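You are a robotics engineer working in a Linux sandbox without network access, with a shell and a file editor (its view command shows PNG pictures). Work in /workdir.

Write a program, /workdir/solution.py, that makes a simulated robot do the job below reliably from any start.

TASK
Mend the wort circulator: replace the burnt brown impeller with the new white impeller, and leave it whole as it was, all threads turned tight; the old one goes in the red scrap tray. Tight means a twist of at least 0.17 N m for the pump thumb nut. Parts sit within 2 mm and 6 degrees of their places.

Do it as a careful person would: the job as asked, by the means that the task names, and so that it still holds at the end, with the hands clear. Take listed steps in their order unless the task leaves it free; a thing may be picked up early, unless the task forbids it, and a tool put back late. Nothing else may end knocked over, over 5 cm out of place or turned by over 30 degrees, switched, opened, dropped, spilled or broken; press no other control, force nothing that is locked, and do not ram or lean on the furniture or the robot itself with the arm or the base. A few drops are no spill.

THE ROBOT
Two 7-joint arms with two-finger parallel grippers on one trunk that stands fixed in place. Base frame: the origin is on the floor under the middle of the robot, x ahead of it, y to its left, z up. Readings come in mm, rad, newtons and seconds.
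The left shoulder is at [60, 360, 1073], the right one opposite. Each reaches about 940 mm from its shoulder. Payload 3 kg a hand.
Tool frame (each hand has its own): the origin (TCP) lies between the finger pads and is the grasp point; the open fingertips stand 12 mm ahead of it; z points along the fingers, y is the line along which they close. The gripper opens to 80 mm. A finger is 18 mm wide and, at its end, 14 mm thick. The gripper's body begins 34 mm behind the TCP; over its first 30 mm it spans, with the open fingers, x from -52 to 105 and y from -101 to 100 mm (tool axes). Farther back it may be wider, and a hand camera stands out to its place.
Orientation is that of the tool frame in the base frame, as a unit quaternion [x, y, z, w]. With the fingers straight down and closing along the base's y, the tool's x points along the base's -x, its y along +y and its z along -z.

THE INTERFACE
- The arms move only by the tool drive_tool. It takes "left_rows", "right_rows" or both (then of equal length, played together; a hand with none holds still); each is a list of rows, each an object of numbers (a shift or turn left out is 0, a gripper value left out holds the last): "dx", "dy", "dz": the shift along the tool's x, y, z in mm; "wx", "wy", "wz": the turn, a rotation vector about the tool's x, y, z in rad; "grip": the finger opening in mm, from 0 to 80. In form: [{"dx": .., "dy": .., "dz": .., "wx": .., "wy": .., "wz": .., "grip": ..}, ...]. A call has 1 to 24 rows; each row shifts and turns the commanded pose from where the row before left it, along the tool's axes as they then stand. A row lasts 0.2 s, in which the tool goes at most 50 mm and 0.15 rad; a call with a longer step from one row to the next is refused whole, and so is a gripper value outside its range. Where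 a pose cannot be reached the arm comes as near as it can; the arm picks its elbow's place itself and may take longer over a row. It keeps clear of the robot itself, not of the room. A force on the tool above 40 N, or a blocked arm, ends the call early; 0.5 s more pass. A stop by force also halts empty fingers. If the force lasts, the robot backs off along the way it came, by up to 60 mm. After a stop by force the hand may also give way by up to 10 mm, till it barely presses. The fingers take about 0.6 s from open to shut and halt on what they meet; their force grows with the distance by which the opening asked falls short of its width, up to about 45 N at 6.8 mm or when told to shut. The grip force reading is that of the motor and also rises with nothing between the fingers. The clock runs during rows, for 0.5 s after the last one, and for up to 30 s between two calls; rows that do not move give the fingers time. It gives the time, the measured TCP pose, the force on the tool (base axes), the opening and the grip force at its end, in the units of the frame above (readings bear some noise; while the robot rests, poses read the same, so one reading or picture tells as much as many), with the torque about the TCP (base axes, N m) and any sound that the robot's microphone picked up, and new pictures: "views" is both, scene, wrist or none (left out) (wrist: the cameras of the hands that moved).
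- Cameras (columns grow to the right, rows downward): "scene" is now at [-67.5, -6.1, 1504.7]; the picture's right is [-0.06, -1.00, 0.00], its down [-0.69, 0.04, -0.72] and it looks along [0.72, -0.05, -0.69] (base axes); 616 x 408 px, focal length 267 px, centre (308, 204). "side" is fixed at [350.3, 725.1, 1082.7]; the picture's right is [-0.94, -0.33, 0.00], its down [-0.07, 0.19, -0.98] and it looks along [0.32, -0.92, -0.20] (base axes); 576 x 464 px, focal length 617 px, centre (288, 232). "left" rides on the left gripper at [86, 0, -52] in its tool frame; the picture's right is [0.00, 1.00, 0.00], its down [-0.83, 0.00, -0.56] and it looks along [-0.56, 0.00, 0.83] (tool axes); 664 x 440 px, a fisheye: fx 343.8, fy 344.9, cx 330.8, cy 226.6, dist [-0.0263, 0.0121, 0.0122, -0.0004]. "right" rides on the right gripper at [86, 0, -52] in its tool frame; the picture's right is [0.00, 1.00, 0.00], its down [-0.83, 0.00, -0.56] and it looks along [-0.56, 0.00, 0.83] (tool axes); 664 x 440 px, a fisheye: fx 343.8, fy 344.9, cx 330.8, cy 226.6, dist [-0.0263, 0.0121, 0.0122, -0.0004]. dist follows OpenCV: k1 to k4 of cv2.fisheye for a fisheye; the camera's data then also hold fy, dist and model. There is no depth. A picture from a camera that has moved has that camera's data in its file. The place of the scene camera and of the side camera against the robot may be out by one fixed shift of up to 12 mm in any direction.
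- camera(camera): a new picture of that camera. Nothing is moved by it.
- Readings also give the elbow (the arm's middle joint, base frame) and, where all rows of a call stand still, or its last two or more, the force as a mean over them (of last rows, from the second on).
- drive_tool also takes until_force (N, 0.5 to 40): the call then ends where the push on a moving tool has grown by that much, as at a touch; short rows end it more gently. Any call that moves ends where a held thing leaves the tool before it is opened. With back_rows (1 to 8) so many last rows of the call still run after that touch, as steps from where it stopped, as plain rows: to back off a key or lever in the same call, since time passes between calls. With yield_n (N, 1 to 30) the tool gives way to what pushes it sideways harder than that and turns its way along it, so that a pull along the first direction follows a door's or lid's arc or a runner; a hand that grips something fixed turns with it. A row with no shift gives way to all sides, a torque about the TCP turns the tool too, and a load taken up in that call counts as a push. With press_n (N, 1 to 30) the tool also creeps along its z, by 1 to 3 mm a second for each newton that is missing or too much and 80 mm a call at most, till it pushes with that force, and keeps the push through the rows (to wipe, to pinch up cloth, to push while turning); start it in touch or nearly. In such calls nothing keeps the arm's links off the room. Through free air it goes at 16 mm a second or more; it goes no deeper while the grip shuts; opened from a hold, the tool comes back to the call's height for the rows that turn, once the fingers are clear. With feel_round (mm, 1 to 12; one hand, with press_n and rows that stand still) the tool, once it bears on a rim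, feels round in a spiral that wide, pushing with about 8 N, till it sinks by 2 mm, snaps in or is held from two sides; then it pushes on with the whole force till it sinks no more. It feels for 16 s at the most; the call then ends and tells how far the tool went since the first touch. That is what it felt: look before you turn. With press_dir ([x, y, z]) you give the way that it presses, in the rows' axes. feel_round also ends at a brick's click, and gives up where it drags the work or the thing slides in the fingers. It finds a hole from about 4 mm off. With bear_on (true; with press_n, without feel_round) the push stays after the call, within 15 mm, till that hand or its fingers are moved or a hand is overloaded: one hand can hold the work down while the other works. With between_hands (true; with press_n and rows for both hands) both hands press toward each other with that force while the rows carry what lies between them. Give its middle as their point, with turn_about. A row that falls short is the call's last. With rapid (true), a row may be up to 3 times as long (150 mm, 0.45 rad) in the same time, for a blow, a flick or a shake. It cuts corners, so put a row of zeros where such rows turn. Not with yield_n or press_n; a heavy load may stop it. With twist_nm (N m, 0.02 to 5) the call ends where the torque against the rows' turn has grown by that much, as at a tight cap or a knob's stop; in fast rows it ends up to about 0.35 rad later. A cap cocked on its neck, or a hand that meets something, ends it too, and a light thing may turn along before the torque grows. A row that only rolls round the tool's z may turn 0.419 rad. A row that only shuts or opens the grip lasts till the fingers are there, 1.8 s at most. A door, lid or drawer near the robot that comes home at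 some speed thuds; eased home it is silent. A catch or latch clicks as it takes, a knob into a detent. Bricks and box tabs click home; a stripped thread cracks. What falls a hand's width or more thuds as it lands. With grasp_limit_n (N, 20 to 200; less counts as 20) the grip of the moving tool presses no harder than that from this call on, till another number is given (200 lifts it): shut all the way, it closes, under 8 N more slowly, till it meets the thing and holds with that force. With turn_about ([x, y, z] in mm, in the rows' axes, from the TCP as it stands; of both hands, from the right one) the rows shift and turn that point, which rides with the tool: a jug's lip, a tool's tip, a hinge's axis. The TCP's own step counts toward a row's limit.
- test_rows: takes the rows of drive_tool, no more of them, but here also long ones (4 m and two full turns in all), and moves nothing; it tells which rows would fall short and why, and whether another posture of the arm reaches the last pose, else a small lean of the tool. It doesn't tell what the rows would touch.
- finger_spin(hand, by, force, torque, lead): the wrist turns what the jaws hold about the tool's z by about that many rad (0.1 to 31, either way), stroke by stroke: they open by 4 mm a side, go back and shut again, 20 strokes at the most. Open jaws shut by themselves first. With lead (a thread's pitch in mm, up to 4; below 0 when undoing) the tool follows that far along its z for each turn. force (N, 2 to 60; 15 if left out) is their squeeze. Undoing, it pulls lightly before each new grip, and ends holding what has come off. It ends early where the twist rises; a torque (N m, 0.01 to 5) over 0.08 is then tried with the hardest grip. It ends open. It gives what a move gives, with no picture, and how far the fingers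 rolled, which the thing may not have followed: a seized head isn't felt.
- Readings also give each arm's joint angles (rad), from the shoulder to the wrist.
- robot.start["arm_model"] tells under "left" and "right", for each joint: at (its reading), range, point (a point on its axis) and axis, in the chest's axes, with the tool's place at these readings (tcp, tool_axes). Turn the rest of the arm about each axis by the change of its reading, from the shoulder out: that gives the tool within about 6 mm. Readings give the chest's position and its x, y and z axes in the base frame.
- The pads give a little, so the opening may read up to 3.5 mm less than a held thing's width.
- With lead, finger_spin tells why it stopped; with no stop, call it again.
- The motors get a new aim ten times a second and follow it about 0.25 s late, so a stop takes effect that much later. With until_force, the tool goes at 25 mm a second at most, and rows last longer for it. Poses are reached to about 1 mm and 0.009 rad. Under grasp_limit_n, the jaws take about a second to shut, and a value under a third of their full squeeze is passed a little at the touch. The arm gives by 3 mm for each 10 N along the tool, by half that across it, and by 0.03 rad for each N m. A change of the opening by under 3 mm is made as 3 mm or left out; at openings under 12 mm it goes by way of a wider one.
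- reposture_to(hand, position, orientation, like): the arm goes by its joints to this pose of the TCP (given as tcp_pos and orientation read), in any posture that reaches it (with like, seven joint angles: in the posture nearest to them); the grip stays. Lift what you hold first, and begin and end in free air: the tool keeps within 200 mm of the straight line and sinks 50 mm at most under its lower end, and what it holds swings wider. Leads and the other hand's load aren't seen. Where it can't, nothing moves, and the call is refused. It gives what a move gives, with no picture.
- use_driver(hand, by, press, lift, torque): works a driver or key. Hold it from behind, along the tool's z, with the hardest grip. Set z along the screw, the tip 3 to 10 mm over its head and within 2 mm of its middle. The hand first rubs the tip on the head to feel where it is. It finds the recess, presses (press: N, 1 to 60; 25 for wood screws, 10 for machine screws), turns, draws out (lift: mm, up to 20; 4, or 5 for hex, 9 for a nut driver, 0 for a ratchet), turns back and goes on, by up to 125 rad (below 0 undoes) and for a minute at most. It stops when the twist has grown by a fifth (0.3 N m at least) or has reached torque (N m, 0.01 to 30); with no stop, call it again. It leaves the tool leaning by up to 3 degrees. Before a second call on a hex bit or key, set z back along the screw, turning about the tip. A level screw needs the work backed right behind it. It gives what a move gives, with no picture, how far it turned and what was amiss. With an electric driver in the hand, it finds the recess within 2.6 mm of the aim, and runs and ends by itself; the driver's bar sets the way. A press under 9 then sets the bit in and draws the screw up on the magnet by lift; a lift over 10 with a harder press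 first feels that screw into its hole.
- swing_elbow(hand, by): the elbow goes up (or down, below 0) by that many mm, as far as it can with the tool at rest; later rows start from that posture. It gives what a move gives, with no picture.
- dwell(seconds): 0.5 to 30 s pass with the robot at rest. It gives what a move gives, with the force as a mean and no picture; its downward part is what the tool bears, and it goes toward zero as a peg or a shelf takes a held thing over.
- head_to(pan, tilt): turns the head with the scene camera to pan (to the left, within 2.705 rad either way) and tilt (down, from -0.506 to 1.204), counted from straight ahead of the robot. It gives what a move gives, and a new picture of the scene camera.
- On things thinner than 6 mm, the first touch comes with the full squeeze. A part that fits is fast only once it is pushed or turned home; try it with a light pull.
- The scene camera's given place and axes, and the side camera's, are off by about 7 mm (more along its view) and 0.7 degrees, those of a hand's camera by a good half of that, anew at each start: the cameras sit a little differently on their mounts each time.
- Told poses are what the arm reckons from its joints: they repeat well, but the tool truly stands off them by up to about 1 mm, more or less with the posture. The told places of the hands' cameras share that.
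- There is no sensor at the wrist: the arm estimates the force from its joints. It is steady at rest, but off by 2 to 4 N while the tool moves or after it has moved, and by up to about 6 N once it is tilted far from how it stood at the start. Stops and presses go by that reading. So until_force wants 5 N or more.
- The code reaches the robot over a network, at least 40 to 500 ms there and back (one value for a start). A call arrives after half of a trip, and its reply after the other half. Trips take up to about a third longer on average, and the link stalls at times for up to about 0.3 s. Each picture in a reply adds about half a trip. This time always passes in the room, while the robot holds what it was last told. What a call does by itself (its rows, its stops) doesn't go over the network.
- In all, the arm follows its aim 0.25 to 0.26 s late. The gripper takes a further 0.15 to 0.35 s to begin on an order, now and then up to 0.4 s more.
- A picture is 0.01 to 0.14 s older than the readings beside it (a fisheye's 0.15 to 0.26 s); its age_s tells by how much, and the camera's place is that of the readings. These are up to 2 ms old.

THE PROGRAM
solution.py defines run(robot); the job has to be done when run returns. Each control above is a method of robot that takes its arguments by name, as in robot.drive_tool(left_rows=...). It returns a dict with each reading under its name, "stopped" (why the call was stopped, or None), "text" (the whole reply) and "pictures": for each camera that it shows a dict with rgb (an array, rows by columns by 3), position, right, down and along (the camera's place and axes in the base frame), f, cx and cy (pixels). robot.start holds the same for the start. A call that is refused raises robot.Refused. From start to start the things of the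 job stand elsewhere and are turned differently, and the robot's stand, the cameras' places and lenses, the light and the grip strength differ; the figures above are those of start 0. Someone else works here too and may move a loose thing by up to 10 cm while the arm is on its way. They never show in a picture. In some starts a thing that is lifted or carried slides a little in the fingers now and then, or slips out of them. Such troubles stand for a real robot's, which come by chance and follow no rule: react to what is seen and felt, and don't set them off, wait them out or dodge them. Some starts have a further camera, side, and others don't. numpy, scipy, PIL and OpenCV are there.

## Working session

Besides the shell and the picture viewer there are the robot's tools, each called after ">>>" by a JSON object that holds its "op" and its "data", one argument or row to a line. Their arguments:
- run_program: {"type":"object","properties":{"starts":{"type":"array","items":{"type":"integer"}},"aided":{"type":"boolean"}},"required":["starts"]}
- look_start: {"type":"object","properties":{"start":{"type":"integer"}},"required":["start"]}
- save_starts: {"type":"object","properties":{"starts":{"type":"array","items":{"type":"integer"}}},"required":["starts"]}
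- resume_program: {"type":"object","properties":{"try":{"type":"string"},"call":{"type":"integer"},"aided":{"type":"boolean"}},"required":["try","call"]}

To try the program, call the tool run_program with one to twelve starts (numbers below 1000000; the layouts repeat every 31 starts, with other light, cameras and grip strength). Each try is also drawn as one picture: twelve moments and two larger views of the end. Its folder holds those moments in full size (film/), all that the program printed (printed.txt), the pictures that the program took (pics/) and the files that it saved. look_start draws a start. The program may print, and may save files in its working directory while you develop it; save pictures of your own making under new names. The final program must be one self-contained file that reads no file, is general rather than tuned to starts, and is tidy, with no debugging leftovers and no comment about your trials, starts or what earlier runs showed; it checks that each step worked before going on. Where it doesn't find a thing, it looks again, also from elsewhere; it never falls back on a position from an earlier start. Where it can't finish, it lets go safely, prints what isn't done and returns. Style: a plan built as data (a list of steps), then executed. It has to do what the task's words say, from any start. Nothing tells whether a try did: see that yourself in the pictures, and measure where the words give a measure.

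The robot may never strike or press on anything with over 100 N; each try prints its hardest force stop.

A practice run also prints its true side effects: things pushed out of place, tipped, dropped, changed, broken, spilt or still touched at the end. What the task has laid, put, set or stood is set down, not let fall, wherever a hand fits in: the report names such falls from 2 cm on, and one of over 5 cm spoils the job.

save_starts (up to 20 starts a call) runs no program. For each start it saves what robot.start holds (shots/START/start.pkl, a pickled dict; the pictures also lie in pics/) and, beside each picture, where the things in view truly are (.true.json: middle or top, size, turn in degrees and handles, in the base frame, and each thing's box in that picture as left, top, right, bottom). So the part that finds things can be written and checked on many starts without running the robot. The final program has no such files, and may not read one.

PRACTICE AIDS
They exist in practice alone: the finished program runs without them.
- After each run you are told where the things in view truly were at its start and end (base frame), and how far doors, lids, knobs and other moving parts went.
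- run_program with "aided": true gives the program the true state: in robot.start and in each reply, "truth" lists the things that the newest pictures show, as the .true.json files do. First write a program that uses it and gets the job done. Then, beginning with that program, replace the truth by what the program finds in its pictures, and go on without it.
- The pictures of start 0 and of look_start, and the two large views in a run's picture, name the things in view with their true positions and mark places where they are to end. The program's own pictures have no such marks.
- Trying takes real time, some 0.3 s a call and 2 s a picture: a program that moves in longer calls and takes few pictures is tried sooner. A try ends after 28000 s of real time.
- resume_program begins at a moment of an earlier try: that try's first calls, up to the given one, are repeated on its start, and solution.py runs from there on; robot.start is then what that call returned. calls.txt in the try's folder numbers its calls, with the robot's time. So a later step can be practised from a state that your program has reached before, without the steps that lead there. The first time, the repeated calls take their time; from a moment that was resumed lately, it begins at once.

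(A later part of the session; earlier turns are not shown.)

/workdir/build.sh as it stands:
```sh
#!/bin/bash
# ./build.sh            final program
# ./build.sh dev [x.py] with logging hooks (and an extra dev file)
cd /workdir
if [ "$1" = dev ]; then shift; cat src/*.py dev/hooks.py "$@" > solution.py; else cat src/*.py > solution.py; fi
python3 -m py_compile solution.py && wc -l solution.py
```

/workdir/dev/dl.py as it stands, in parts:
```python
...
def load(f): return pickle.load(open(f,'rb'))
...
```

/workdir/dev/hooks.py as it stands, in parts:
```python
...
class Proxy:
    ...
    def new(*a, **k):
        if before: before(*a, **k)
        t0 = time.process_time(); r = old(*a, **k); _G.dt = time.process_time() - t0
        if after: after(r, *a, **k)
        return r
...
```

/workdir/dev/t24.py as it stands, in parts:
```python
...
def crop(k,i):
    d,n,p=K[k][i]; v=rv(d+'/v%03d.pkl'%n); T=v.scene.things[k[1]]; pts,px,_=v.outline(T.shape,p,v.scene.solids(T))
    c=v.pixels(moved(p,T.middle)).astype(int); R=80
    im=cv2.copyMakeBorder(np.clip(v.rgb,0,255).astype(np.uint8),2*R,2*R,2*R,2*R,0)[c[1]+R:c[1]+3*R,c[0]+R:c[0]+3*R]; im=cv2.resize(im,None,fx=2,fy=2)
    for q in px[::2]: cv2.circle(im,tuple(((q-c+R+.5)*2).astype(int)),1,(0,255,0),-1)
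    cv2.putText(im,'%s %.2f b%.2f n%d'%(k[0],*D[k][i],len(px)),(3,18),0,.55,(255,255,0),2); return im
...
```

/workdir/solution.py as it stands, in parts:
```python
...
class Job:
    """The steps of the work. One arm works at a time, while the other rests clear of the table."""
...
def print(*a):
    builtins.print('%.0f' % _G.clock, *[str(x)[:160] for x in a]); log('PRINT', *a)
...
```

View /workdir/runs/030_start111/film.png

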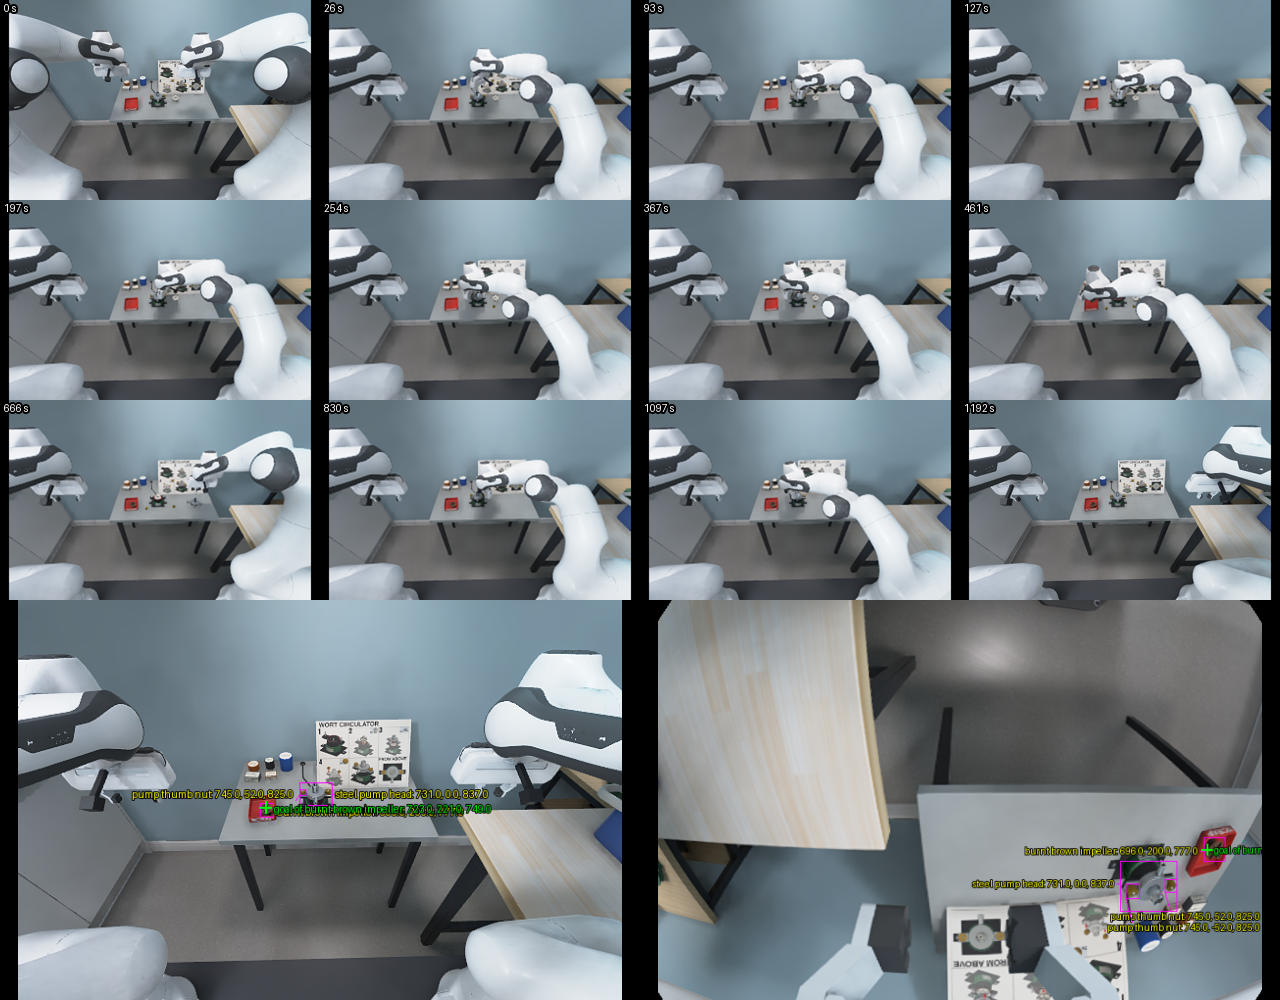

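```bash
cd /workdir; awk '/tighten the right nut/{f=1} f' runs/033_start7/log.txt | cut -c1-190 | sed -n 1,75p
```

```text
 802.5 ===  tighten the right nut
 804.5    #326 r 1  [ -0.3  56.8 143.3] y90 l-1 r0.2 F [ 0.3  0.4 -2.7] Tz 0.07 o 31.7 0.1 
 806.1    #327 r 4  [ -0.3 -51.7 141.2] y113 l0 r-0.1 F [-0.3  0.7 -0.2] Tz -0.05 o 31.7 0.0 
 807.0  view v047 right [ -0.3 -52.2 140.8] y113 l0 r-0.2
 807.0   pump as seen [-0.4  0.3 -0.1] yaw0.0 tilt0.1
 808.4    #330 r 1  [ -0.3 -52.2 140.8] y113 l0 r-0.2 F [-0.3  0.3 -0.3] Tz -0.03 o 31.7 0.0 
 811.4    #331 r 11 {'until_force': 7.0} [ -0.1 -52.2  90.8] y113 l0 r-0.2 F [-1.3 -1.5 -1.3] Tz 0.17 o 31.7 0.1 
 819.7    #332 r 24 {'twist_nm': 0.25} [ -0.6 -51.2  90.7] y114 l0 r-0.4 F [0.5 0.2 0.6] Tz -0.02 o 31.7 0.0 
 829.2    #333 r 24 {'twist_nm': 0.25} [  0.1 -52.4  90.7] y113 l-0 r-0.1 F [ 0.3  0.1 -0.1] Tz -0.02 o 32.0 0.0 
 838.6    #334 r 24 {'twist_nm': 0.25} [ -0.5 -51.8  90.9] y113 l0 r-0.2 F [-1.  -1.2  0.6] Tz -0.01 o 32.7 0.2 
 848.1    #335 r 24 {'twist_nm': 0.25} [  0.  -52.8  90.4] y113 l-0 r-0.1 F [ 0.8  0.4 -0.7] Tz 0.12 o 32.0 0.1 
 856.7    #336 r 24 {'twist_nm': 0.25} [ -0.3 -51.8  90.6] y113 l-0 r-0.1 F [ 0.9  0.1 -0.8] Tz 0.09 o 31.8 0.1 
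 864.6    #337 r 24 {'twist_nm': 0.25} [ -0.6 -51.4  90.7] y113 l-0 r-0.1 F [ 0.8  0.5 -0.9] Tz 0.13 o 31.8 0.0 
 873.3    #338 r 24 {'twist_nm': 0.25} [ -0.4 -52.1  90.6] y113 l0 r-0.1 F [-0.1  0.7 -0.2] Tz 0.03 o 32.1 0.0 
 882.1    #339 r 24 {'twist_nm': 0.25} [ -0.6 -51.9  90.7] y113 l0 r-0.1 F [ 1.  -0.9 -1.5] Tz 0.08 o 32.7 0.1 
 890.0    #340 r 24 {'twist_nm': 0.25} [  0.8 -52.2  91. ] y113 l0 r-0.4 F [ 1.3  0.5 -2.2] Tz -0.01 o 32.0 0.1 
 898.9    #341 r 24 {'twist_nm': 0.25} [ -0.4 -52.3  90.4] y113 l-0 r-0.1 F [ 0.3  1.7 -1.9] Tz 0.02 o 32.6 0.1 
 907.5    #342 r 24 {'twist_nm': 0.25} [ -0.3 -52.3  90.8] y113 l0 r-0.6 F [-1.   0.5 -0.3] Tz 0.15 o 31.9 0.1 
 916.4    #343 r 24 {'twist_nm': 0.25} [  0.  -52.3  91. ] y113 l0 r-0.2 F [ 0.8 -0.8 -0.4] Tz 0.02 o 31.8 0.1 
 925.1    #344 r 24 {'twist_nm': 0.25} [ -0.4 -51.7  91.1] y114 l0 r-0.2 F [0.  0.6 0.2] Tz 0.0 o 32.6 0.0 
 934.4    #345 r 24 {'twist_nm': 0.25} [ -0.8 -51.3  91.5] y113 l0 r-0.1 F [-1.4  2.8 -1.7] Tz 0.03 o 32.0 0.0 
 943.0    #346 r 24 {'twist_nm': 0.25} [ -0.4 -51.5  90.7] y113 l0 r-0.2 F [0.8 0.8 0.7] Tz 0.05 o 32.6 0.1 
 951.2    #347 r 24 {'twist_nm': 0.25} [ -0.3 -52.3  90.4] y97 l-0 r-0.3 F [ 0.3  2.  -0.7] Tz 0.17 o 22.7 42.3 STOP stopped in row 20 (right hand): the torque grew by the amount asked; the 
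 952.5    #348 r 1  [ -0.2 -52.3  90.5] y97 l-0 r-0.2 F [ 0.1  1.  -0.7] Tz 0.19 o 32.6 0.2 
 953.8    #349 r 3  [ -0.2 -52.3  90.3] y113 l0 r-0.2 F [-1.3  1.7 -0.5] Tz -0.02 o 32.6 0.0 
 955.6    #350 r 8 {'twist_nm': 0.25} [ -0.2 -52.7  90.3] y102 l0 r-0.1 F [-3.2  1.   1.3] Tz -0.07 o 22.6 42.6 STOP stopped in row 3 (right hand): the torque grew by the amount asked; the c
 956.9    #351 r 1  [ -0.2 -52.7  90.3] y102 l0 r-0.1 F [-1.6  1.7  0.2] Tz 0.1 o 32.5 0.1 
 958.1    #352 r 2  [ -0.2 -51.7  90.2] y113 l0 r-0.1 F [ 0.3  1.3 -0.3] Tz 0.0 o 32.5 0.1 
 959.9    #353 r 8 {'twist_nm': 0.25} [ -0.2 -52.5  90.1] y100 l-0 r-0.1 F [1.8 2.  0.3] Tz -0.08 o 22.6 42.7 STOP stopped in row 4 (right hand): the torque grew by the amount asked; the com
 961.0    #354 r 1  [ -0.3 -52.4  90.1] y100 l-0 r-0.2 F [1.2 2.  0.2] Tz -0.06 o 32.5 0.1 
 962.1    #355 r 2  [ -0.3 -52.5  90. ] y113 l0 r-0.1 F [ 1.2  0.4 -0.6] Tz -0.01 o 32.5 0.0 
 970.7    #356 r 24  [ -0.3 -52.1  89.9] y113 l0 r0.0 F [-0.7 -0.8  0. ] Tz 0.22 o 31.6 0.1 
 978.8    #357 r 24  [ -0.7 -52.8  90. ] y113 l0 r0.1 F [ 0.2  0.4 -1.2] Tz 0.0 o 31.6 0.1 
 980.4    #358 r 8 {'twist_nm': 0.25} [ -0.4 -52.   90.2] y109 l-0 r0.0 F [ 0.1 -0.8  0.2] Tz -0.02 o 22.6 43.0 STOP stopped in row 3 (right hand): the torque grew by the amount asked; the c
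 981.6    #359 r 1  [ -0.4 -52.   90.2] y109 l-0 r0.0 F [ 0.7 -0.7 -0.9] Tz -0.01 o 32.6 0.2 
 982.5    #360 r 1  [ -0.4 -52.9  90.2] y113 l-0 r0.0 F [ 1.  -0.7 -1.3] Tz 0.11 o 32.6 0.1 
 984.3    #361 r 8 {'twist_nm': 0.25} [ -0.2 -53.   90.4] y100 l-0 r0.0 F [ 0.7 -0.9 -0.9] Tz -0.06 o 22.6 42.7 STOP stopped in row 4 (right hand): the torque grew by the amount asked; the c
 985.6    #362 r 1  [ -0.2 -52.9  90.3] y100 l-0 r0.0 F [ 0.2 -1.2 -0.9] Tz 0.09 o 32.5 0.1 
 986.8    #363 r 2  [ -0.5 -51.6  90.1] y113 l-0 r0.0 F [ 1.7  0.9 -2.6] Tz 0.15 o 32.5 0.2 
 988.6    #364 r 8 {'twist_nm': 0.25} [ -0.3 -51.7  90.1] y96 l-0 r0.0 F [-0.3 -1.5 -0.8] Tz 0.03 o 22.6 43.1 STOP stopped in row 4 (right hand): the torque grew by the amount asked; the com
 989.9    #365 r 1  [ -0.3 -51.7  90.1] y96 l-0 r0.0 F [ 0.1  0.  -0.8] Tz 0.0 o 32.5 0.1 
 991.3    #366 r 3  [ -0.7 -52.4  90. ] y113 l-0 r-0.1 F [ 1.  -0.2 -0.6] Tz 0.13 o 32.5 0.0 
 999.8    #367 r 24  [ -0.5 -52.2  90. ] y113 l0 r-0.0 F [ 0.6  0.8 -0.3] Tz -0.03 o 31.6 0.1 
1008.6    #368 r 24  [ -0.3 -51.5  90.3] y113 l0 r0.1 F [0.8 1.2 0.1] Tz 0.06 o 31.7 0.1 
1009.7    #369 r 2  [  0.  -52.1 140.4] y113 l0 r0.0 F [ 1.7  0.9 -1. ] Tz 0.05 o 31.7 0.1 
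1013.7    #370 r 16  [-29.9 -51.9 164.8] y-1 l-0 r-0.1 F [1.2 0.6 0.3] Tz 0.1 o 31.7 0.2 
1014.6  view v048 right [-30.1 -51.5 164.6] y-0 l0 r-0.1
1014.6   pump as seen [-0.4 -0.   0.2] yaw0.1 tilt0.0
1014.6   height right nut -0.07 | err [-0.1  0.2 -0.1] true yaw 81.0 tilt 0
1014.6 ===  tighten the left nut
1019.4    #373 r 16  [  0.4  52.8 140.5] y113 l-0 r-0.2 F [-0.1  0.6 -1.8] Tz 0.22 o 31.7 0.1 
1020.3  view v049 right [  0.4  52.7 140.6] y112 l-0 r-0.3
1020.3   pump as seen [-0.3 -0.7  0.3] yaw-0.0 tilt0.0
1021.7    #376 r 1  [  0.4  52.7 140.5] y112 l-0 r-0.3 F [-0.1  0.7 -1.7] Tz 0.22 o 31.7 0.0 
1022.8    #377 r 2  [  0.   51.6 140.9] y113 l0 r0.3 F [ 0.1  0.1 -2.2] Tz 0.18 o 31.7 0.0 
1025.6    #378 r 10 {'until_force': 7.0} [ 0.1 51.7 91.4] y113 l0 r0.3 F [ 0.3  0.2 -0.2] Tz 0.11 o 31.7 0.0 
1034.5    #379 r 24 {'twist_nm': 0.25} [ 0.3 51.9 91.1] y113 l0 r0.1 F [ 0.2  0.7 -2.2] Tz 0.15 o 32.6 0.1 
1043.1    #380 r 24 {'twist_nm': 0.25} [-0.4 52.2 91. ] y113 l0 r0.1 F [-1.3  0.2 -0.5] Tz 0.12 o 32.1 0.0 
1051.6    #381 r 24 {'twist_nm': 0.25} [-0.1 51.8 91. ] y113 l0 r0.2 F [ 0.5  1.1 -1. ] Tz 0.18 o 32.7 0.0 
1060.1    #382 r 24 {'twist_nm': 0.25} [-0.1 51.8 91.2] y113 l0 r0.3 F [0.  0.9 0.5] Tz 0.05 o 31.9 0.0 
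1068.5    #383 r 24 {'twist_nm': 0.25} [-0.3 51.6 91.3] y113 l0 r0.2 F [-0.8 -0.2 -1. ] Tz -0.02 o 32.0 0.0 
1078.4    #384 r 24 {'twist_nm': 0.25} [ 0.3 52.2 91.9] y113 l0 r0.3 F [ 0.  -0.7 -0.8] Tz 0.0 o 32.7 0.0 
1087.5    #385 r 24 {'twist_nm': 0.25} [-0.2 52.1 91. ] y114 l0 r0.2 F [-1.5  1.5  0.7] Tz -0.07 o 32.1 0.0 
1097.9    #386 r 24 {'twist_nm': 0.25} [ 0.3 52.  91.1] y113 l0 r0.1 F [ 0.2 -0.1 -1.9] Tz 0.09 o 31.7 0.0 
1106.6    #387 r 24 {'twist_nm': 0.25} [ 0.  52.1 91.7] y113 l0 r0.4 F [ 0.8  1.3 -1.4] Tz 0.07 o 31.8 0.1 
1114.8    #388 r 24 {'twist_nm': 0.25} [ 0.1 51.9 91.8] y113 l0 r0.2 F [-0.1  1.  -1.5] Tz -0.04 o 32.0 0.0 
1123.7    #389 r 24 {'twist_nm': 0.25} [ 0.6 51.3 90.7] y113 l-0 r0.4 F [ 1.   0.9 -0.2] Tz 0.04 o 32.5 0.0 
1133.0    #390 r 24 {'twist_nm': 0.25} [-0.8 52.4 91.1] y113 l0 r0.3 F [-1.   0.4 -2.7] Tz -0.02 o 32.0 0.1 
1142.2    #391 r 24 {'twist_nm': 0.25} [ 0.3 51.8 91.3] y113 l0 r0.3 F [ 2.2  0.3 -1.3] Tz 0.01 o 32.6 0.0 
1150.7    #392 r 24 {'twist_nm': 0.25} [-0.2 51.6 91.3] y113 l-0 r0.3 F [1.2 0.1 0.1] Tz 0.04 o 31.8 0.1 
1159.8    #393 r 24 {'twist_nm': 0.25} [ 0.6 51.7 91.3] y113 l0 r0.2 F [-0.1  1.2 -0.8] Tz 0.02 o 31.8 0.0 
1167.3    #394 r 24 {'twist_nm': 0.25} [-0.1 52.1 90.7] y104 l0 r0.1 F [ 0.5  0.6 -1.2] Tz 0.13 o 22.6 43.1 STOP stopped in row 19 (right hand): the torque grew by the amount asked; the comm
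1168.7    #395 r 1  [ 0.  52.1 90.7] y104 l0 r0.2 F [ 0.9  0.8 -1.2] Tz 0.12 o 32.5 0.0 
1169.8    #396 r 2  [-0.2 52.3 90.9] y113 l0 r0.1 F [ 0.3  0.5 -0.3] Tz 0.09 o 32.5 0.1 
1171.6    #397 r 8 {'twist_nm': 0.25} [-0.1 52.1 90.9] y103 l0 r-0.0 F [ 0.3 -2.2  0.4] Tz 0.07 o 22.6 43.0 STOP stopped in row 3 (right hand): the torque grew by the amount asked; the comma
```

```bash
cd /workdir && ./build.sh && awk 'length>120' solution.py | head; python3 -m pyflakes solution.py 2>&1 | head; python3 - <<'EOF'
import ast,re,collections
src=open('/workdir/solution.py').read(); t=ast.parse(src)
names=collections.Counter(re.findall(r'[A-Za-z_]\w*',src))
for n in ast.walk(t):
    if isinstance(n,(ast.FunctionDef,ast.ClassDef)) and names[n.name]<2: print('unused def',n.name)
    if isinstance(n,ast.Name) and isinstance(n.ctx,ast.Store) and names[n.id]<2: print('unused name',n.id,n.lineno)
    if isinstance(n,ast.Attribute) and isinstance(n.ctx,ast.Store) and names[n.attr]<2: print('unused attr',n.attr,n.lineno)
for f in ast.walk(t):
    if isinstance(f,ast.FunctionDef):
        loads={n.id for n in ast.walk(f) if isinstance(n,ast.Name) and isinstance(n.ctx,ast.Load)}
        for n in ast.walk(f):
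            if isinstance(n,ast.Name) and isinstance(n.ctx,ast.Store) and n.id not in loads and n.id!='_': print('unused local',f.name,n.id)
        for a in f.args.args:
            if a.arg not in loads and a.arg!='self': print('unused arg',f.name,a.arg)
EOF
grep -n '#' solution.py | grep -v -- '-----' ; grep -n -i -E 'open\(|pickle|truth|trial|earlier|debug' solution.py
```

```text
1712 solution.py
python3.13: No module named pyflakes
unused def run
235:# Each has its origin in the middle of its foot. The pump's outlet points along -x.
302:# Bounds on green over red and on blue over red, with the picture's own cast taken out.
942:# The likeness at which a thing is believed at once, and those that do where no better fit turns up.
1247:            # To be righted from there, it should lie well within reach and with its top toward the robot.
1263:# Where on the pads a thing may be held, as x and z in the tool's axes, and what that costs.
1265:# How much wider than the thing the fingers may come to it, and what that costs.
1358:# Where the hand goes to look: x, y, z in the pump's axes, then yaw, lean and roll in degrees.
1388:    # Getting about and looking
1453:    # Handling things
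1564:    # The steps of the plan
1653:    # Running them
552:        def misses(trial):
555:                for (view, points, normals, target, _), (camera, pose) in zip(matches, arrange(trial))])
```

```bash
cd /workdir && cp solution.py dev/sol_034.py
```

```text
(no output)
```

>>> {"op": "run_program", "data": {
  "starts": [112,113,114,115,116,117,118,119,120,121,122,123]
}}

```text
start 112: the program ran to its end; ended at 1202 s after 387 calls; force stops 0; side effects: none; picture: runs/034_start112/film.png
truly, at the start (base frame, mm): white impeller middle [694.0, 140.0, 773.0], turned 2.0 degrees; steel pump head middle [681.0, 0.0, 837.0], turned -90.0 degrees; pump thumb nut middle [695.0, 52.0, 825.0], turned -90.0 degrees; pump thumb nut middle [695.0, -52.0, 825.0], turned -90.0 degrees; red scrap tray top [717.0, 271.0, 749.0], turned -94.0 degrees; red scrap tray middle [717.0, 271.0, 760.0], turned -94.0 degrees; leaflet middle [912.0, -220.0, 878.0], turned -91.0 degrees
truly, at the end (base frame, mm): white impeller middle [695.0, -1.0, 809.0], turned 16.0 degrees; steel pump head middle [681.0, 0.0, 837.0], turned -90.0 degrees; pump thumb nut middle [695.0, 52.0, 825.0], turned 34.0 degrees; pump thumb nut middle [695.0, -52.0, 825.0], turned 47.0 degrees; burnt brown impeller middle [715.0, 271.0, 777.0], turned -16.0 degrees; red scrap tray top [717.0, 271.0, 749.0], turned -94.0 degrees
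Done: the new impeller is in, the pump is whole and tight, and the old impeller is in the tray.

start 113: the program ran to its end; ended at 1057 s after 323 calls; force stops 0; side effects: none; picture: runs/034_start113/film.png
truly, at the start (base frame, mm): white impeller middle [713.0, -295.0, 773.0], turned -141.0 degrees; steel pump head middle [681.0, -100.0, 837.0], turned -90.0 degrees; pump thumb nut middle [695.0, -48.0, 825.0], turned -90.0 degrees; pump thumb nut middle [695.0, -152.0, 825.0], turned -90.0 degrees; red scrap tray top [633.0, 163.0, 749.0], turned -103.0 degrees; red scrap tray middle [633.0, 163.0, 760.0], turned -103.0 degrees; clamp carton middle [890.0, 200.0, 760.0], turned -96.0 degrees; washer carton middle [905.0, 115.0, 756.0], turned -82.0 degrees
truly, at the end (base frame, mm): white impeller middle [695.0, -100.0, 809.0], turned 155.0 degrees; steel pump head middle [681.0, -101.0, 837.0], turned -90.0 degrees; pump thumb nut middle [695.0, -48.0, 825.0], turned 21.0 degrees; pump thumb nut middle [695.0, -152.0, 825.0], turned 59.0 degrees; burnt brown impeller middle [630.0, 162.0, 777.0], turned -61.0 degrees; red scrap tray top [633.0, 163.0, 749.0], turned -103.0 degrees
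fit the new impeller: the new impeller slipped out of the fingers
Done: the new impeller is in, the pump is whole and tight, and the old impeller is in the tray.

start 114: the program ran to its end; ended at 1096 s after 391 calls; force stops 0; side effects: none; picture: runs/034_start114/film.png
truly, at the start (base frame, mm): white impeller middle [717.0, -118.0, 773.0], turned -178.0 degrees; steel pump head middle [681.0, 0.0, 837.0], turned -90.0 degrees; pump thumb nut middle [695.0, 52.0, 825.0], turned -90.0 degrees; pump thumb nut middle [695.0, -52.0, 825.0], turned -90.0 degrees; red scrap tray top [725.0, 221.0, 749.0], turned -125.0 degrees; red scrap tray middle [725.0, 221.0, 760.0], turned -125.0 degrees; clamp carton middle [890.0, 300.0, 760.0], turned -96.0 degrees
truly, at the end (base frame, mm): white impeller middle [695.0, 0.0, 809.0], turned -119.0 degrees; steel pump head middle [681.0, -1.0, 837.0], turned -90.0 degrees; pump thumb nut middle [695.0, 52.0, 825.0], turned -66.0 degrees; pump thumb nut middle [695.0, -52.0, 825.0], turned 4.0 degrees; burnt brown impeller middle [705.0, 214.0, 777.0], turned -68.0 degrees; red scrap tray top [725.0, 221.0, 749.0], turned -125.0 degrees
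put the right nut on its stud: the right nut does not go down into its place
put the right nut on its stud: the right nut does not go down into its place
put the right nut on its stud: the right nut does not go down into its place
Done: the new impeller is in, the pump is whole and tight, and the old impeller is in the tray.

start 115: the program ran to its end; ended at 1153 s after 341 calls; force stops 0; side effects: none; picture: runs/034_start115/film.png
truly, at the start (base frame, mm): white impeller middle [704.0, -277.0, 773.0], turned 15.0 degrees; steel pump head middle [681.0, -100.0, 837.0], turned -90.0 degrees; pump thumb nut middle [695.0, -48.0, 825.0], turned -90.0 degrees; pump thumb nut middle [695.0, -152.0, 825.0], turned -90.0 degrees; red scrap tray top [765.0, 137.0, 749.0], turned -95.0 degrees; red scrap tray middle [765.0, 137.0, 760.0], turned -95.0 degrees; clamp carton middle [890.0, 200.0, 760.0], turned -96.0 degrees; washer carton middle [905.0, 115.0, 756.0], turned -82.0 degrees
truly, at the end (base frame, mm): white impeller middle [695.0, -100.0, 809.0], turned 36.0 degrees; steel pump head middle [682.0, -101.0, 837.0], turned -89.0 degrees; pump thumb nut middle [695.0, -48.0, 825.0], turned -94.0 degrees; pump thumb nut middle [695.0, -152.0, 825.0], turned 48.0 degrees; burnt brown impeller middle [737.0, 120.0, 777.0], turned -75.0 degrees; red scrap tray top [765.0, 137.0, 749.0], turned -95.0 degrees
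Done: the new impeller is in, the pump is whole and tight, and the old impeller is in the tray.

start 116: the program ran to its end; ended at 1082 s after 382 calls; force stops 0; side effects: none; picture: runs/034_start116/film.png
truly, at the start (base frame, mm): white impeller middle [666.0, -133.0, 773.0], turned -69.0 degrees; steel pump head middle [681.0, 0.0, 837.0], turned -90.0 degrees; pump thumb nut middle [695.0, 52.0, 825.0], turned -90.0 degrees; pump thumb nut middle [695.0, -52.0, 825.0], turned -90.0 degrees; red scrap tray top [733.0, 270.0, 749.0], turned -92.0 degrees; red scrap tray middle [733.0, 270.0, 760.0], turned -92.0 degrees; clamp carton middle [890.0, 300.0, 760.0], turned -96.0 degrees
truly, at the end (base frame, mm): white impeller middle [695.0, 0.0, 809.0], turned -39.0 degrees; steel pump head middle [681.0, -1.0, 837.0], turned -91.0 degrees; pump thumb nut middle [695.0, 52.0, 825.0], turned -16.0 degrees; pump thumb nut middle [695.0, -52.0, 825.0], turned 21.0 degrees; burnt brown impeller middle [732.0, 270.0, 777.0], turned -16.0 degrees; red scrap tray top [733.0, 270.0, 749.0], turned -92.0 degrees
Done: the new impeller is in, the pump is whole and tight, and the old impeller is in the tray.

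start 117: the program ran to its end; ended at 1141 s after 343 calls; force stops 0; side effects: none; picture: runs/034_start117/film.png
truly, at the start (base frame, mm): white impeller middle [565.0, -328.0, 773.0], turned 92.0 degrees; steel pump head middle [681.0, -100.0, 837.0], turned -90.0 degrees; pump thumb nut middle [695.0, -48.0, 825.0], turned -90.0 degrees; pump thumb nut middle [695.0, -152.0, 825.0], turned -90.0 degrees; red scrap tray top [676.0, 60.0, 749.0], turned -76.0 degrees; red scrap tray middle [676.0, 60.0, 760.0], turned -76.0 degrees
truly, at the end (base frame, mm): white impeller middle [695.0, -100.0, 809.0], turned 107.0 degrees; steel pump head middle [681.0, -100.0, 837.0], turned -91.0 degrees; pump thumb nut middle [695.0, -48.0, 825.0], turned 29.0 degrees; pump thumb nut middle [695.0, -152.0, 825.0], turned 48.0 degrees; burnt brown impeller middle [674.0, 60.0, 777.0], turned -60.0 degrees; red scrap tray top [676.0, 60.0, 749.0], turned -76.0 degrees
Done: the new impeller is in, the pump is whole and tight, and the old impeller is in the tray.

start 118: the program ran to its end; ended at 1139 s after 345 calls; force stops 0; side effects: none; picture: runs/034_start118/film.png
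truly, at the start (base frame, mm): white impeller middle [694.0, -177.0, 773.0], turned 22.0 degrees; steel pump head middle [731.0, 0.0, 837.0], turned -90.0 degrees; pump thumb nut middle [745.0, 52.0, 825.0], turned -90.0 degrees; pump thumb nut middle [745.0, -52.0, 825.0], turned -90.0 degrees; red scrap tray top [699.0, 143.0, 749.0], turned 26.0 degrees; red scrap tray middle [699.0, 143.0, 760.0], turned 26.0 degrees
truly, at the end (base frame, mm): white impeller middle [745.0, 0.0, 809.0], turned 37.0 degrees; steel pump head middle [732.0, -1.0, 837.0], turned -90.0 degrees; pump thumb nut middle [745.0, 52.0, 825.0], turned 11.0 degrees; pump thumb nut middle [745.0, -52.0, 825.0], turned 29.0 degrees; burnt brown impeller middle [687.0, 125.0, 777.0], turned -119.0 degrees; red scrap tray top [699.0, 143.0, 749.0], turned 26.0 degrees
Done: the new impeller is in, the pump is whole and tight, and the old impeller is in the tray.

start 119: the program ran to its end; ended at 1084 s after 380 calls; force stops 0; side effects: none; picture: runs/034_start119/film.png
truly, at the start (base frame, mm): white impeller middle [741.0, 118.0, 773.0], turned 54.0 degrees; steel pump head middle [681.0, 0.0, 837.0], turned -90.0 degrees; pump thumb nut middle [695.0, 52.0, 825.0], turned -90.0 degrees; pump thumb nut middle [695.0, -52.0, 825.0], turned -90.0 degrees; red scrap tray top [743.0, 251.0, 749.0], turned -73.0 degrees; red scrap tray middle [743.0, 251.0, 760.0], turned -73.0 degrees
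truly, at the end (base frame, mm): white impeller middle [695.0, 0.0, 809.0], turned 25.0 degrees; steel pump head middle [682.0, -1.0, 837.0], turned -90.0 degrees; pump thumb nut middle [695.0, 52.0, 825.0], turned -34.0 degrees; pump thumb nut middle [695.0, -52.0, 825.0], turned 29.0 degrees; burnt brown impeller middle [742.0, 252.0, 777.0], turned -84.0 degrees; red scrap tray top [743.0, 251.0, 749.0], turned -73.0 degrees
Done: the new impeller is in, the pump is whole and tight, and the old impeller is in the tray.

start 120: the program ran to its end; ended at 1065 s after 337 calls; force stops 0; side effects: none; picture: runs/034_start120/film.png
truly, at the start (base frame, mm): white impeller middle [456.0, -348.0, 773.0], turned 149.0 degrees; steel pump head middle [552.0, -411.0, 837.0], turned -135.0 degrees; pump thumb nut middle [599.0, -384.0, 825.0], turned -135.0 degrees; pump thumb nut middle [525.0, -457.0, 825.0], turned -135.0 degrees; red scrap tray top [685.0, -232.0, 749.0], turned -115.0 degrees; leaflet middle [560.0, -711.0, 878.0], turned -132.0 degrees; red scrap tray middle [685.0, -232.0, 760.0], turned -115.0 degrees
truly, at the end (base frame, mm): white impeller middle [562.0, -421.0, 809.0], turned 134.0 degrees; steel pump head middle [553.0, -411.0, 837.0], turned -135.0 degrees; pump thumb nut middle [599.0, -384.0, 825.0], turned -46.0 degrees; pump thumb nut middle [525.0, -457.0, 825.0], turned 8.0 degrees; burnt brown impeller middle [684.0, -231.0, 777.0], turned -119.0 degrees; red scrap tray top [685.0, -232.0, 749.0], turned -115.0 degrees
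Done: the new impeller is in, the pump is whole and tight, and the old impeller is in the tray.

start 121: the program ran to its end; ended at 1276 s after 462 calls; force stops 0; side effects: none; picture: runs/034_start121/film.png
truly, at the start (base frame, mm): white impeller middle [756.0, -185.0, 773.0], turned -152.0 degrees; steel pump head middle [731.0, -50.0, 837.0], turned -90.0 degrees; pump thumb nut middle [745.0, 2.0, 825.0], turned -90.0 degrees; pump thumb nut middle [745.0, -102.0, 825.0], turned -90.0 degrees; red scrap tray top [746.0, 163.0, 749.0], turned -117.0 degrees; red scrap tray middle [746.0, 163.0, 760.0], turned -117.0 degrees
truly, at the end (base frame, mm): white impeller middle [745.0, -50.0, 809.0], turned 68.0 degrees; steel pump head middle [731.0, -51.0, 837.0], turned -91.0 degrees; pump thumb nut middle [745.0, 2.0, 825.0], turned -8.0 degrees; pump thumb nut middle [745.0, -102.0, 825.0], turned 36.0 degrees; burnt brown impeller middle [747.0, 167.0, 772.0], turned -56.0 degrees; red scrap tray top [746.0, 163.0, 749.0], turned -117.0 degrees
put the old impeller in the tray: the old impeller slipped out of the fingers
fit the new impeller: the new impeller slipped out of the fingers
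Done: the new impeller is in, the pump is whole and tight, and the old impeller is in the tray.

start 122: the program ran to its end; ended at 1131 s after 468 calls; force stops 0; side effects: none; picture: runs/034_start122/film.png
truly, at the start (base frame, mm): white impeller middle [817.0, -274.0, 773.0], turned 48.0 degrees; steel pump head middle [781.0, -100.0, 837.0], turned -90.0 degrees; pump thumb nut middle [795.0, -48.0, 825.0], turned -90.0 degrees; pump thumb nut middle [795.0, -152.0, 825.0], turned -90.0 degrees; red scrap tray top [849.0, 153.0, 749.0], turned -105.0 degrees; red scrap tray middle [849.0, 153.0, 760.0], turned -105.0 degrees
truly, at the end (base frame, mm): white impeller middle [795.0, -101.0, 809.0], turned 63.0 degrees; steel pump head middle [782.0, -100.0, 837.0], turned -90.0 degrees; pump thumb nut middle [795.0, -48.0, 825.0], turned 20.0 degrees; pump thumb nut middle [795.0, -152.0, 825.0], turned 40.0 degrees; burnt brown impeller middle [848.0, 155.0, 777.0], turned -80.0 degrees; red scrap tray top [849.0, 153.0, 749.0], turned -105.0 degrees
Done: the new impeller is in, the pump is whole and tight, and the old impeller is in the tray.

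start 123: the program ran to its end; ended at 1119 s after 333 calls; force stops 0; side effects: none; picture: runs/034_start123/film.png
truly, at the start (base frame, mm): white impeller middle [641.0, -290.0, 773.0], turned -81.0 degrees; steel pump head middle [731.0, -50.0, 837.0], turned -90.0 degrees; pump thumb nut middle [745.0, 2.0, 825.0], turned -90.0 degrees; pump thumb nut middle [745.0, -102.0, 825.0], turned -90.0 degrees; red scrap tray top [745.0, 123.0, 749.0], turned -97.0 degrees; red scrap tray middle [745.0, 123.0, 760.0], turned -97.0 degrees
truly, at the end (base frame, mm): white impeller middle [745.0, -50.0, 809.0], turned -66.0 degrees; steel pump head middle [732.0, -50.0, 837.0], turned -90.0 degrees; pump thumb nut middle [745.0, 2.0, 825.0], turned 27.0 degrees; pump thumb nut middle [745.0, -102.0, 825.0], turned 52.0 degrees; burnt brown impeller middle [714.0, 108.0, 777.0], turned -66.0 degrees; red scrap tray top [745.0, 123.0, 749.0], turned -97.0 degrees
Done: the new impeller is in, the pump is whole and tight, and the old impeller is in the tray.
```

```bash
cd /workdir; ls runs/034_start114/pics | grep png | tr '\n' ' '; echo; grep -n camera runs/034_start114/calls.txt | tr '\n' ';'; echo; awk '$2>540 && $2<740' runs/034_start114/calls.txt | awk '{printf "%s:%s:%s ", $1,$2,substr($4,1,3)}'
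```

```text
000_left.png 000_right.png 000_scene.png 000_side.png 005_right.png 008_right.png 012_right.png 015_right.png 019_right.png 022_right.png 026_right.png 030_right.png 035_right.png 076_right.png 084_right.png 088_right.png 124_right.png 133_right.png 138_right.png 147_right.png 154_right.png 193_right.png 202_right.png 205_right.png 213_right.png 216_right.png 225_right.png 231_right.png 235_right.png 244_right.png 251_right.png 256_right.png 265_right.png 273_right.png 285_right.png 294_right.png 303_right.png 307_right.png 314_right.png 320_right.png 324_right.png 379_right.png 382_right.png 434_right.png 437_right.png 439_right.png 
4:4 5.5 s camera;7:7 8.4 s camera;10:10 10.8 s camera;13:13 13.5 s camera;16:16 16.8 s camera;19:19 20.2 s camera;22:22 26.2 s camera;25:25 30.9 s camera;29:29 63.4 s camera;55:55 215.2 s camera;62:62 226.4 s camera;66:66 232.5 s camera;93:93 387.4 s camera;102:102 400.7 s camera;106:106 408.5 s camera;114:114 427.8 s camera;121:121 440.0 s camera;159:159 456.9 s camera;168:168 472.9 s camera;170:170 473.9 s camera;178:178 485.3 s camera;181:181 492.0 s camera;189:189 507.4 s camera;195:195 516.8 s camera;199:199 523.4 s camera;207:207 549.4 s camera;214:214 560.1 s camera;218:218 565.6 s camera;227:227 580.0 s camera;234:234 602.0 s camera;246:246 614.9 s camera;255:255 625.9 s camera;263:263 635.2 s camera;267:267 640.7 s camera;274:274 652.9 s camera;280:280 660.4 s camera;284:284 664.1 s camera;334:334 869.0 s camera;337:337 874.2 s camera;385:385 1085.7 s camera;388:388 1087.9 s camera;390:390 1090.0 s camera;
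204:544.0:dri 205:548.6:dri 206:549.4:dri 207:549.4:cam 208:552.4:dri 209:553.3:dri 210:557.1:dri 211:558.3:dri 212:559.3:dri 213:560.0:dri 214:560.1:cam 215:562.7:dri 216:564.8:dri 217:565.5:dri 218:565.6:cam 219:567.4:dri 220:568.4:dri 221:571.0:dri 222:572.3:dri 223:573.3:dri 224:578.4:dri 225:579.2:dri 226:579.9:dri 227:580.0:cam 228:581.3:dri 229:582.5:dri 230:599.5:dri 231:600.3:dri 232:601.1:dri 233:601.9:dri 234:602.0:cam 235:602.5:tes 236:603.9:dri 237:604.9:dri 238:605.8:dri 239:606.8:dri 240:608.0:dri 241:612.2:dri 242:613.2:dri 243:613.3:tes 244:614.1:dri 245:614.8:dri 246:614.9:cam 247:615.5:tes 248:616.7:dri 249:618.5:dri 250:623.0:dri 251:624.2:dri 252:624.3:tes 253:625.1:dri 254:625.8:dri 255:625.9:cam 256:626.5:tes 257:627.7:dri 258:629.3:dri 259:632.2:dri 260:633.4:dri 261:634.3:dri 262:635.1:dri 263:635.2:cam 264:636.1:tes 265:639.8:dri 266:640.6:dri 267:640.7:cam 268:642.4:dri 269:645.2:dri 270:646.6:dri 271:647.5:dri 272:652.0:dri 273:652.8:dri 274:652.9:cam 275:654.2:dri 276:657.2:dri 277:658.5:dri 278:659.5:dri 279:660.3:dri 280:660.4:cam 281:661.9:dri 282:663.2:dri 283:664.0:dri 284:664.1:cam 285:665.0:dri 286:667.8:dri 287:676.3:dri 288:678.5:dri 289:680.5:dri 290:683.3:dri 291:691.5:dri 292:701.1:dri 293:709.7:dri 294:718.1:dri 295:724.6:dri 296:726.1:dri 297:729.1:dri 298:737.3:dri 
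```

```bash
cd /workdir && python3 - <<'EOF'
from PIL import Image, ImageDraw
import json
ns=['256','265','273','285','294','303','307','314']
M=Image.new('RGB',(1280,2*400))
for i,n in enumerate(ns):
    im=Image.open(f'runs/034_start114/pics/{n}_right.png').convert('RGB').crop((230,190,430,440)).resize((320,400),Image.LANCZOS)
    j=json.load(open(f'runs/034_start114/pics/{n}_right.json')); print(n,j['position'],j['along'])
    ImageDraw.Draw(im).text((4,4),n,fill='red'); M.paste(im,(320*(i%4),400*(i//4)))
M.save('dev/a.png')
EOF
```

```text
256 [554.4, -219.3, 860.7] [0.5447, 0.1454, -0.8259]
265 [694.2, -138.7, 910.8] [0.0039, 0.562, -0.8271]
273 [694.0, -140.3, 909.4] [-0.0, 0.5655, -0.8247]
285 [693.9, -150.1, 881.6] [0.0026, 0.7951, -0.6065]
294 [693.5, -154.0, 857.6] [0.0039, 0.9234, -0.3839]
303 [694.9, -189.5, 852.4] [-0.0047, 0.9837, -0.1799]
307 [617.4, 55.5, 860.5] [0.1481, 0.5445, -0.8255]
314 [693.7, -35.8, 909.8] [0.0061, 0.565, -0.8251]
```

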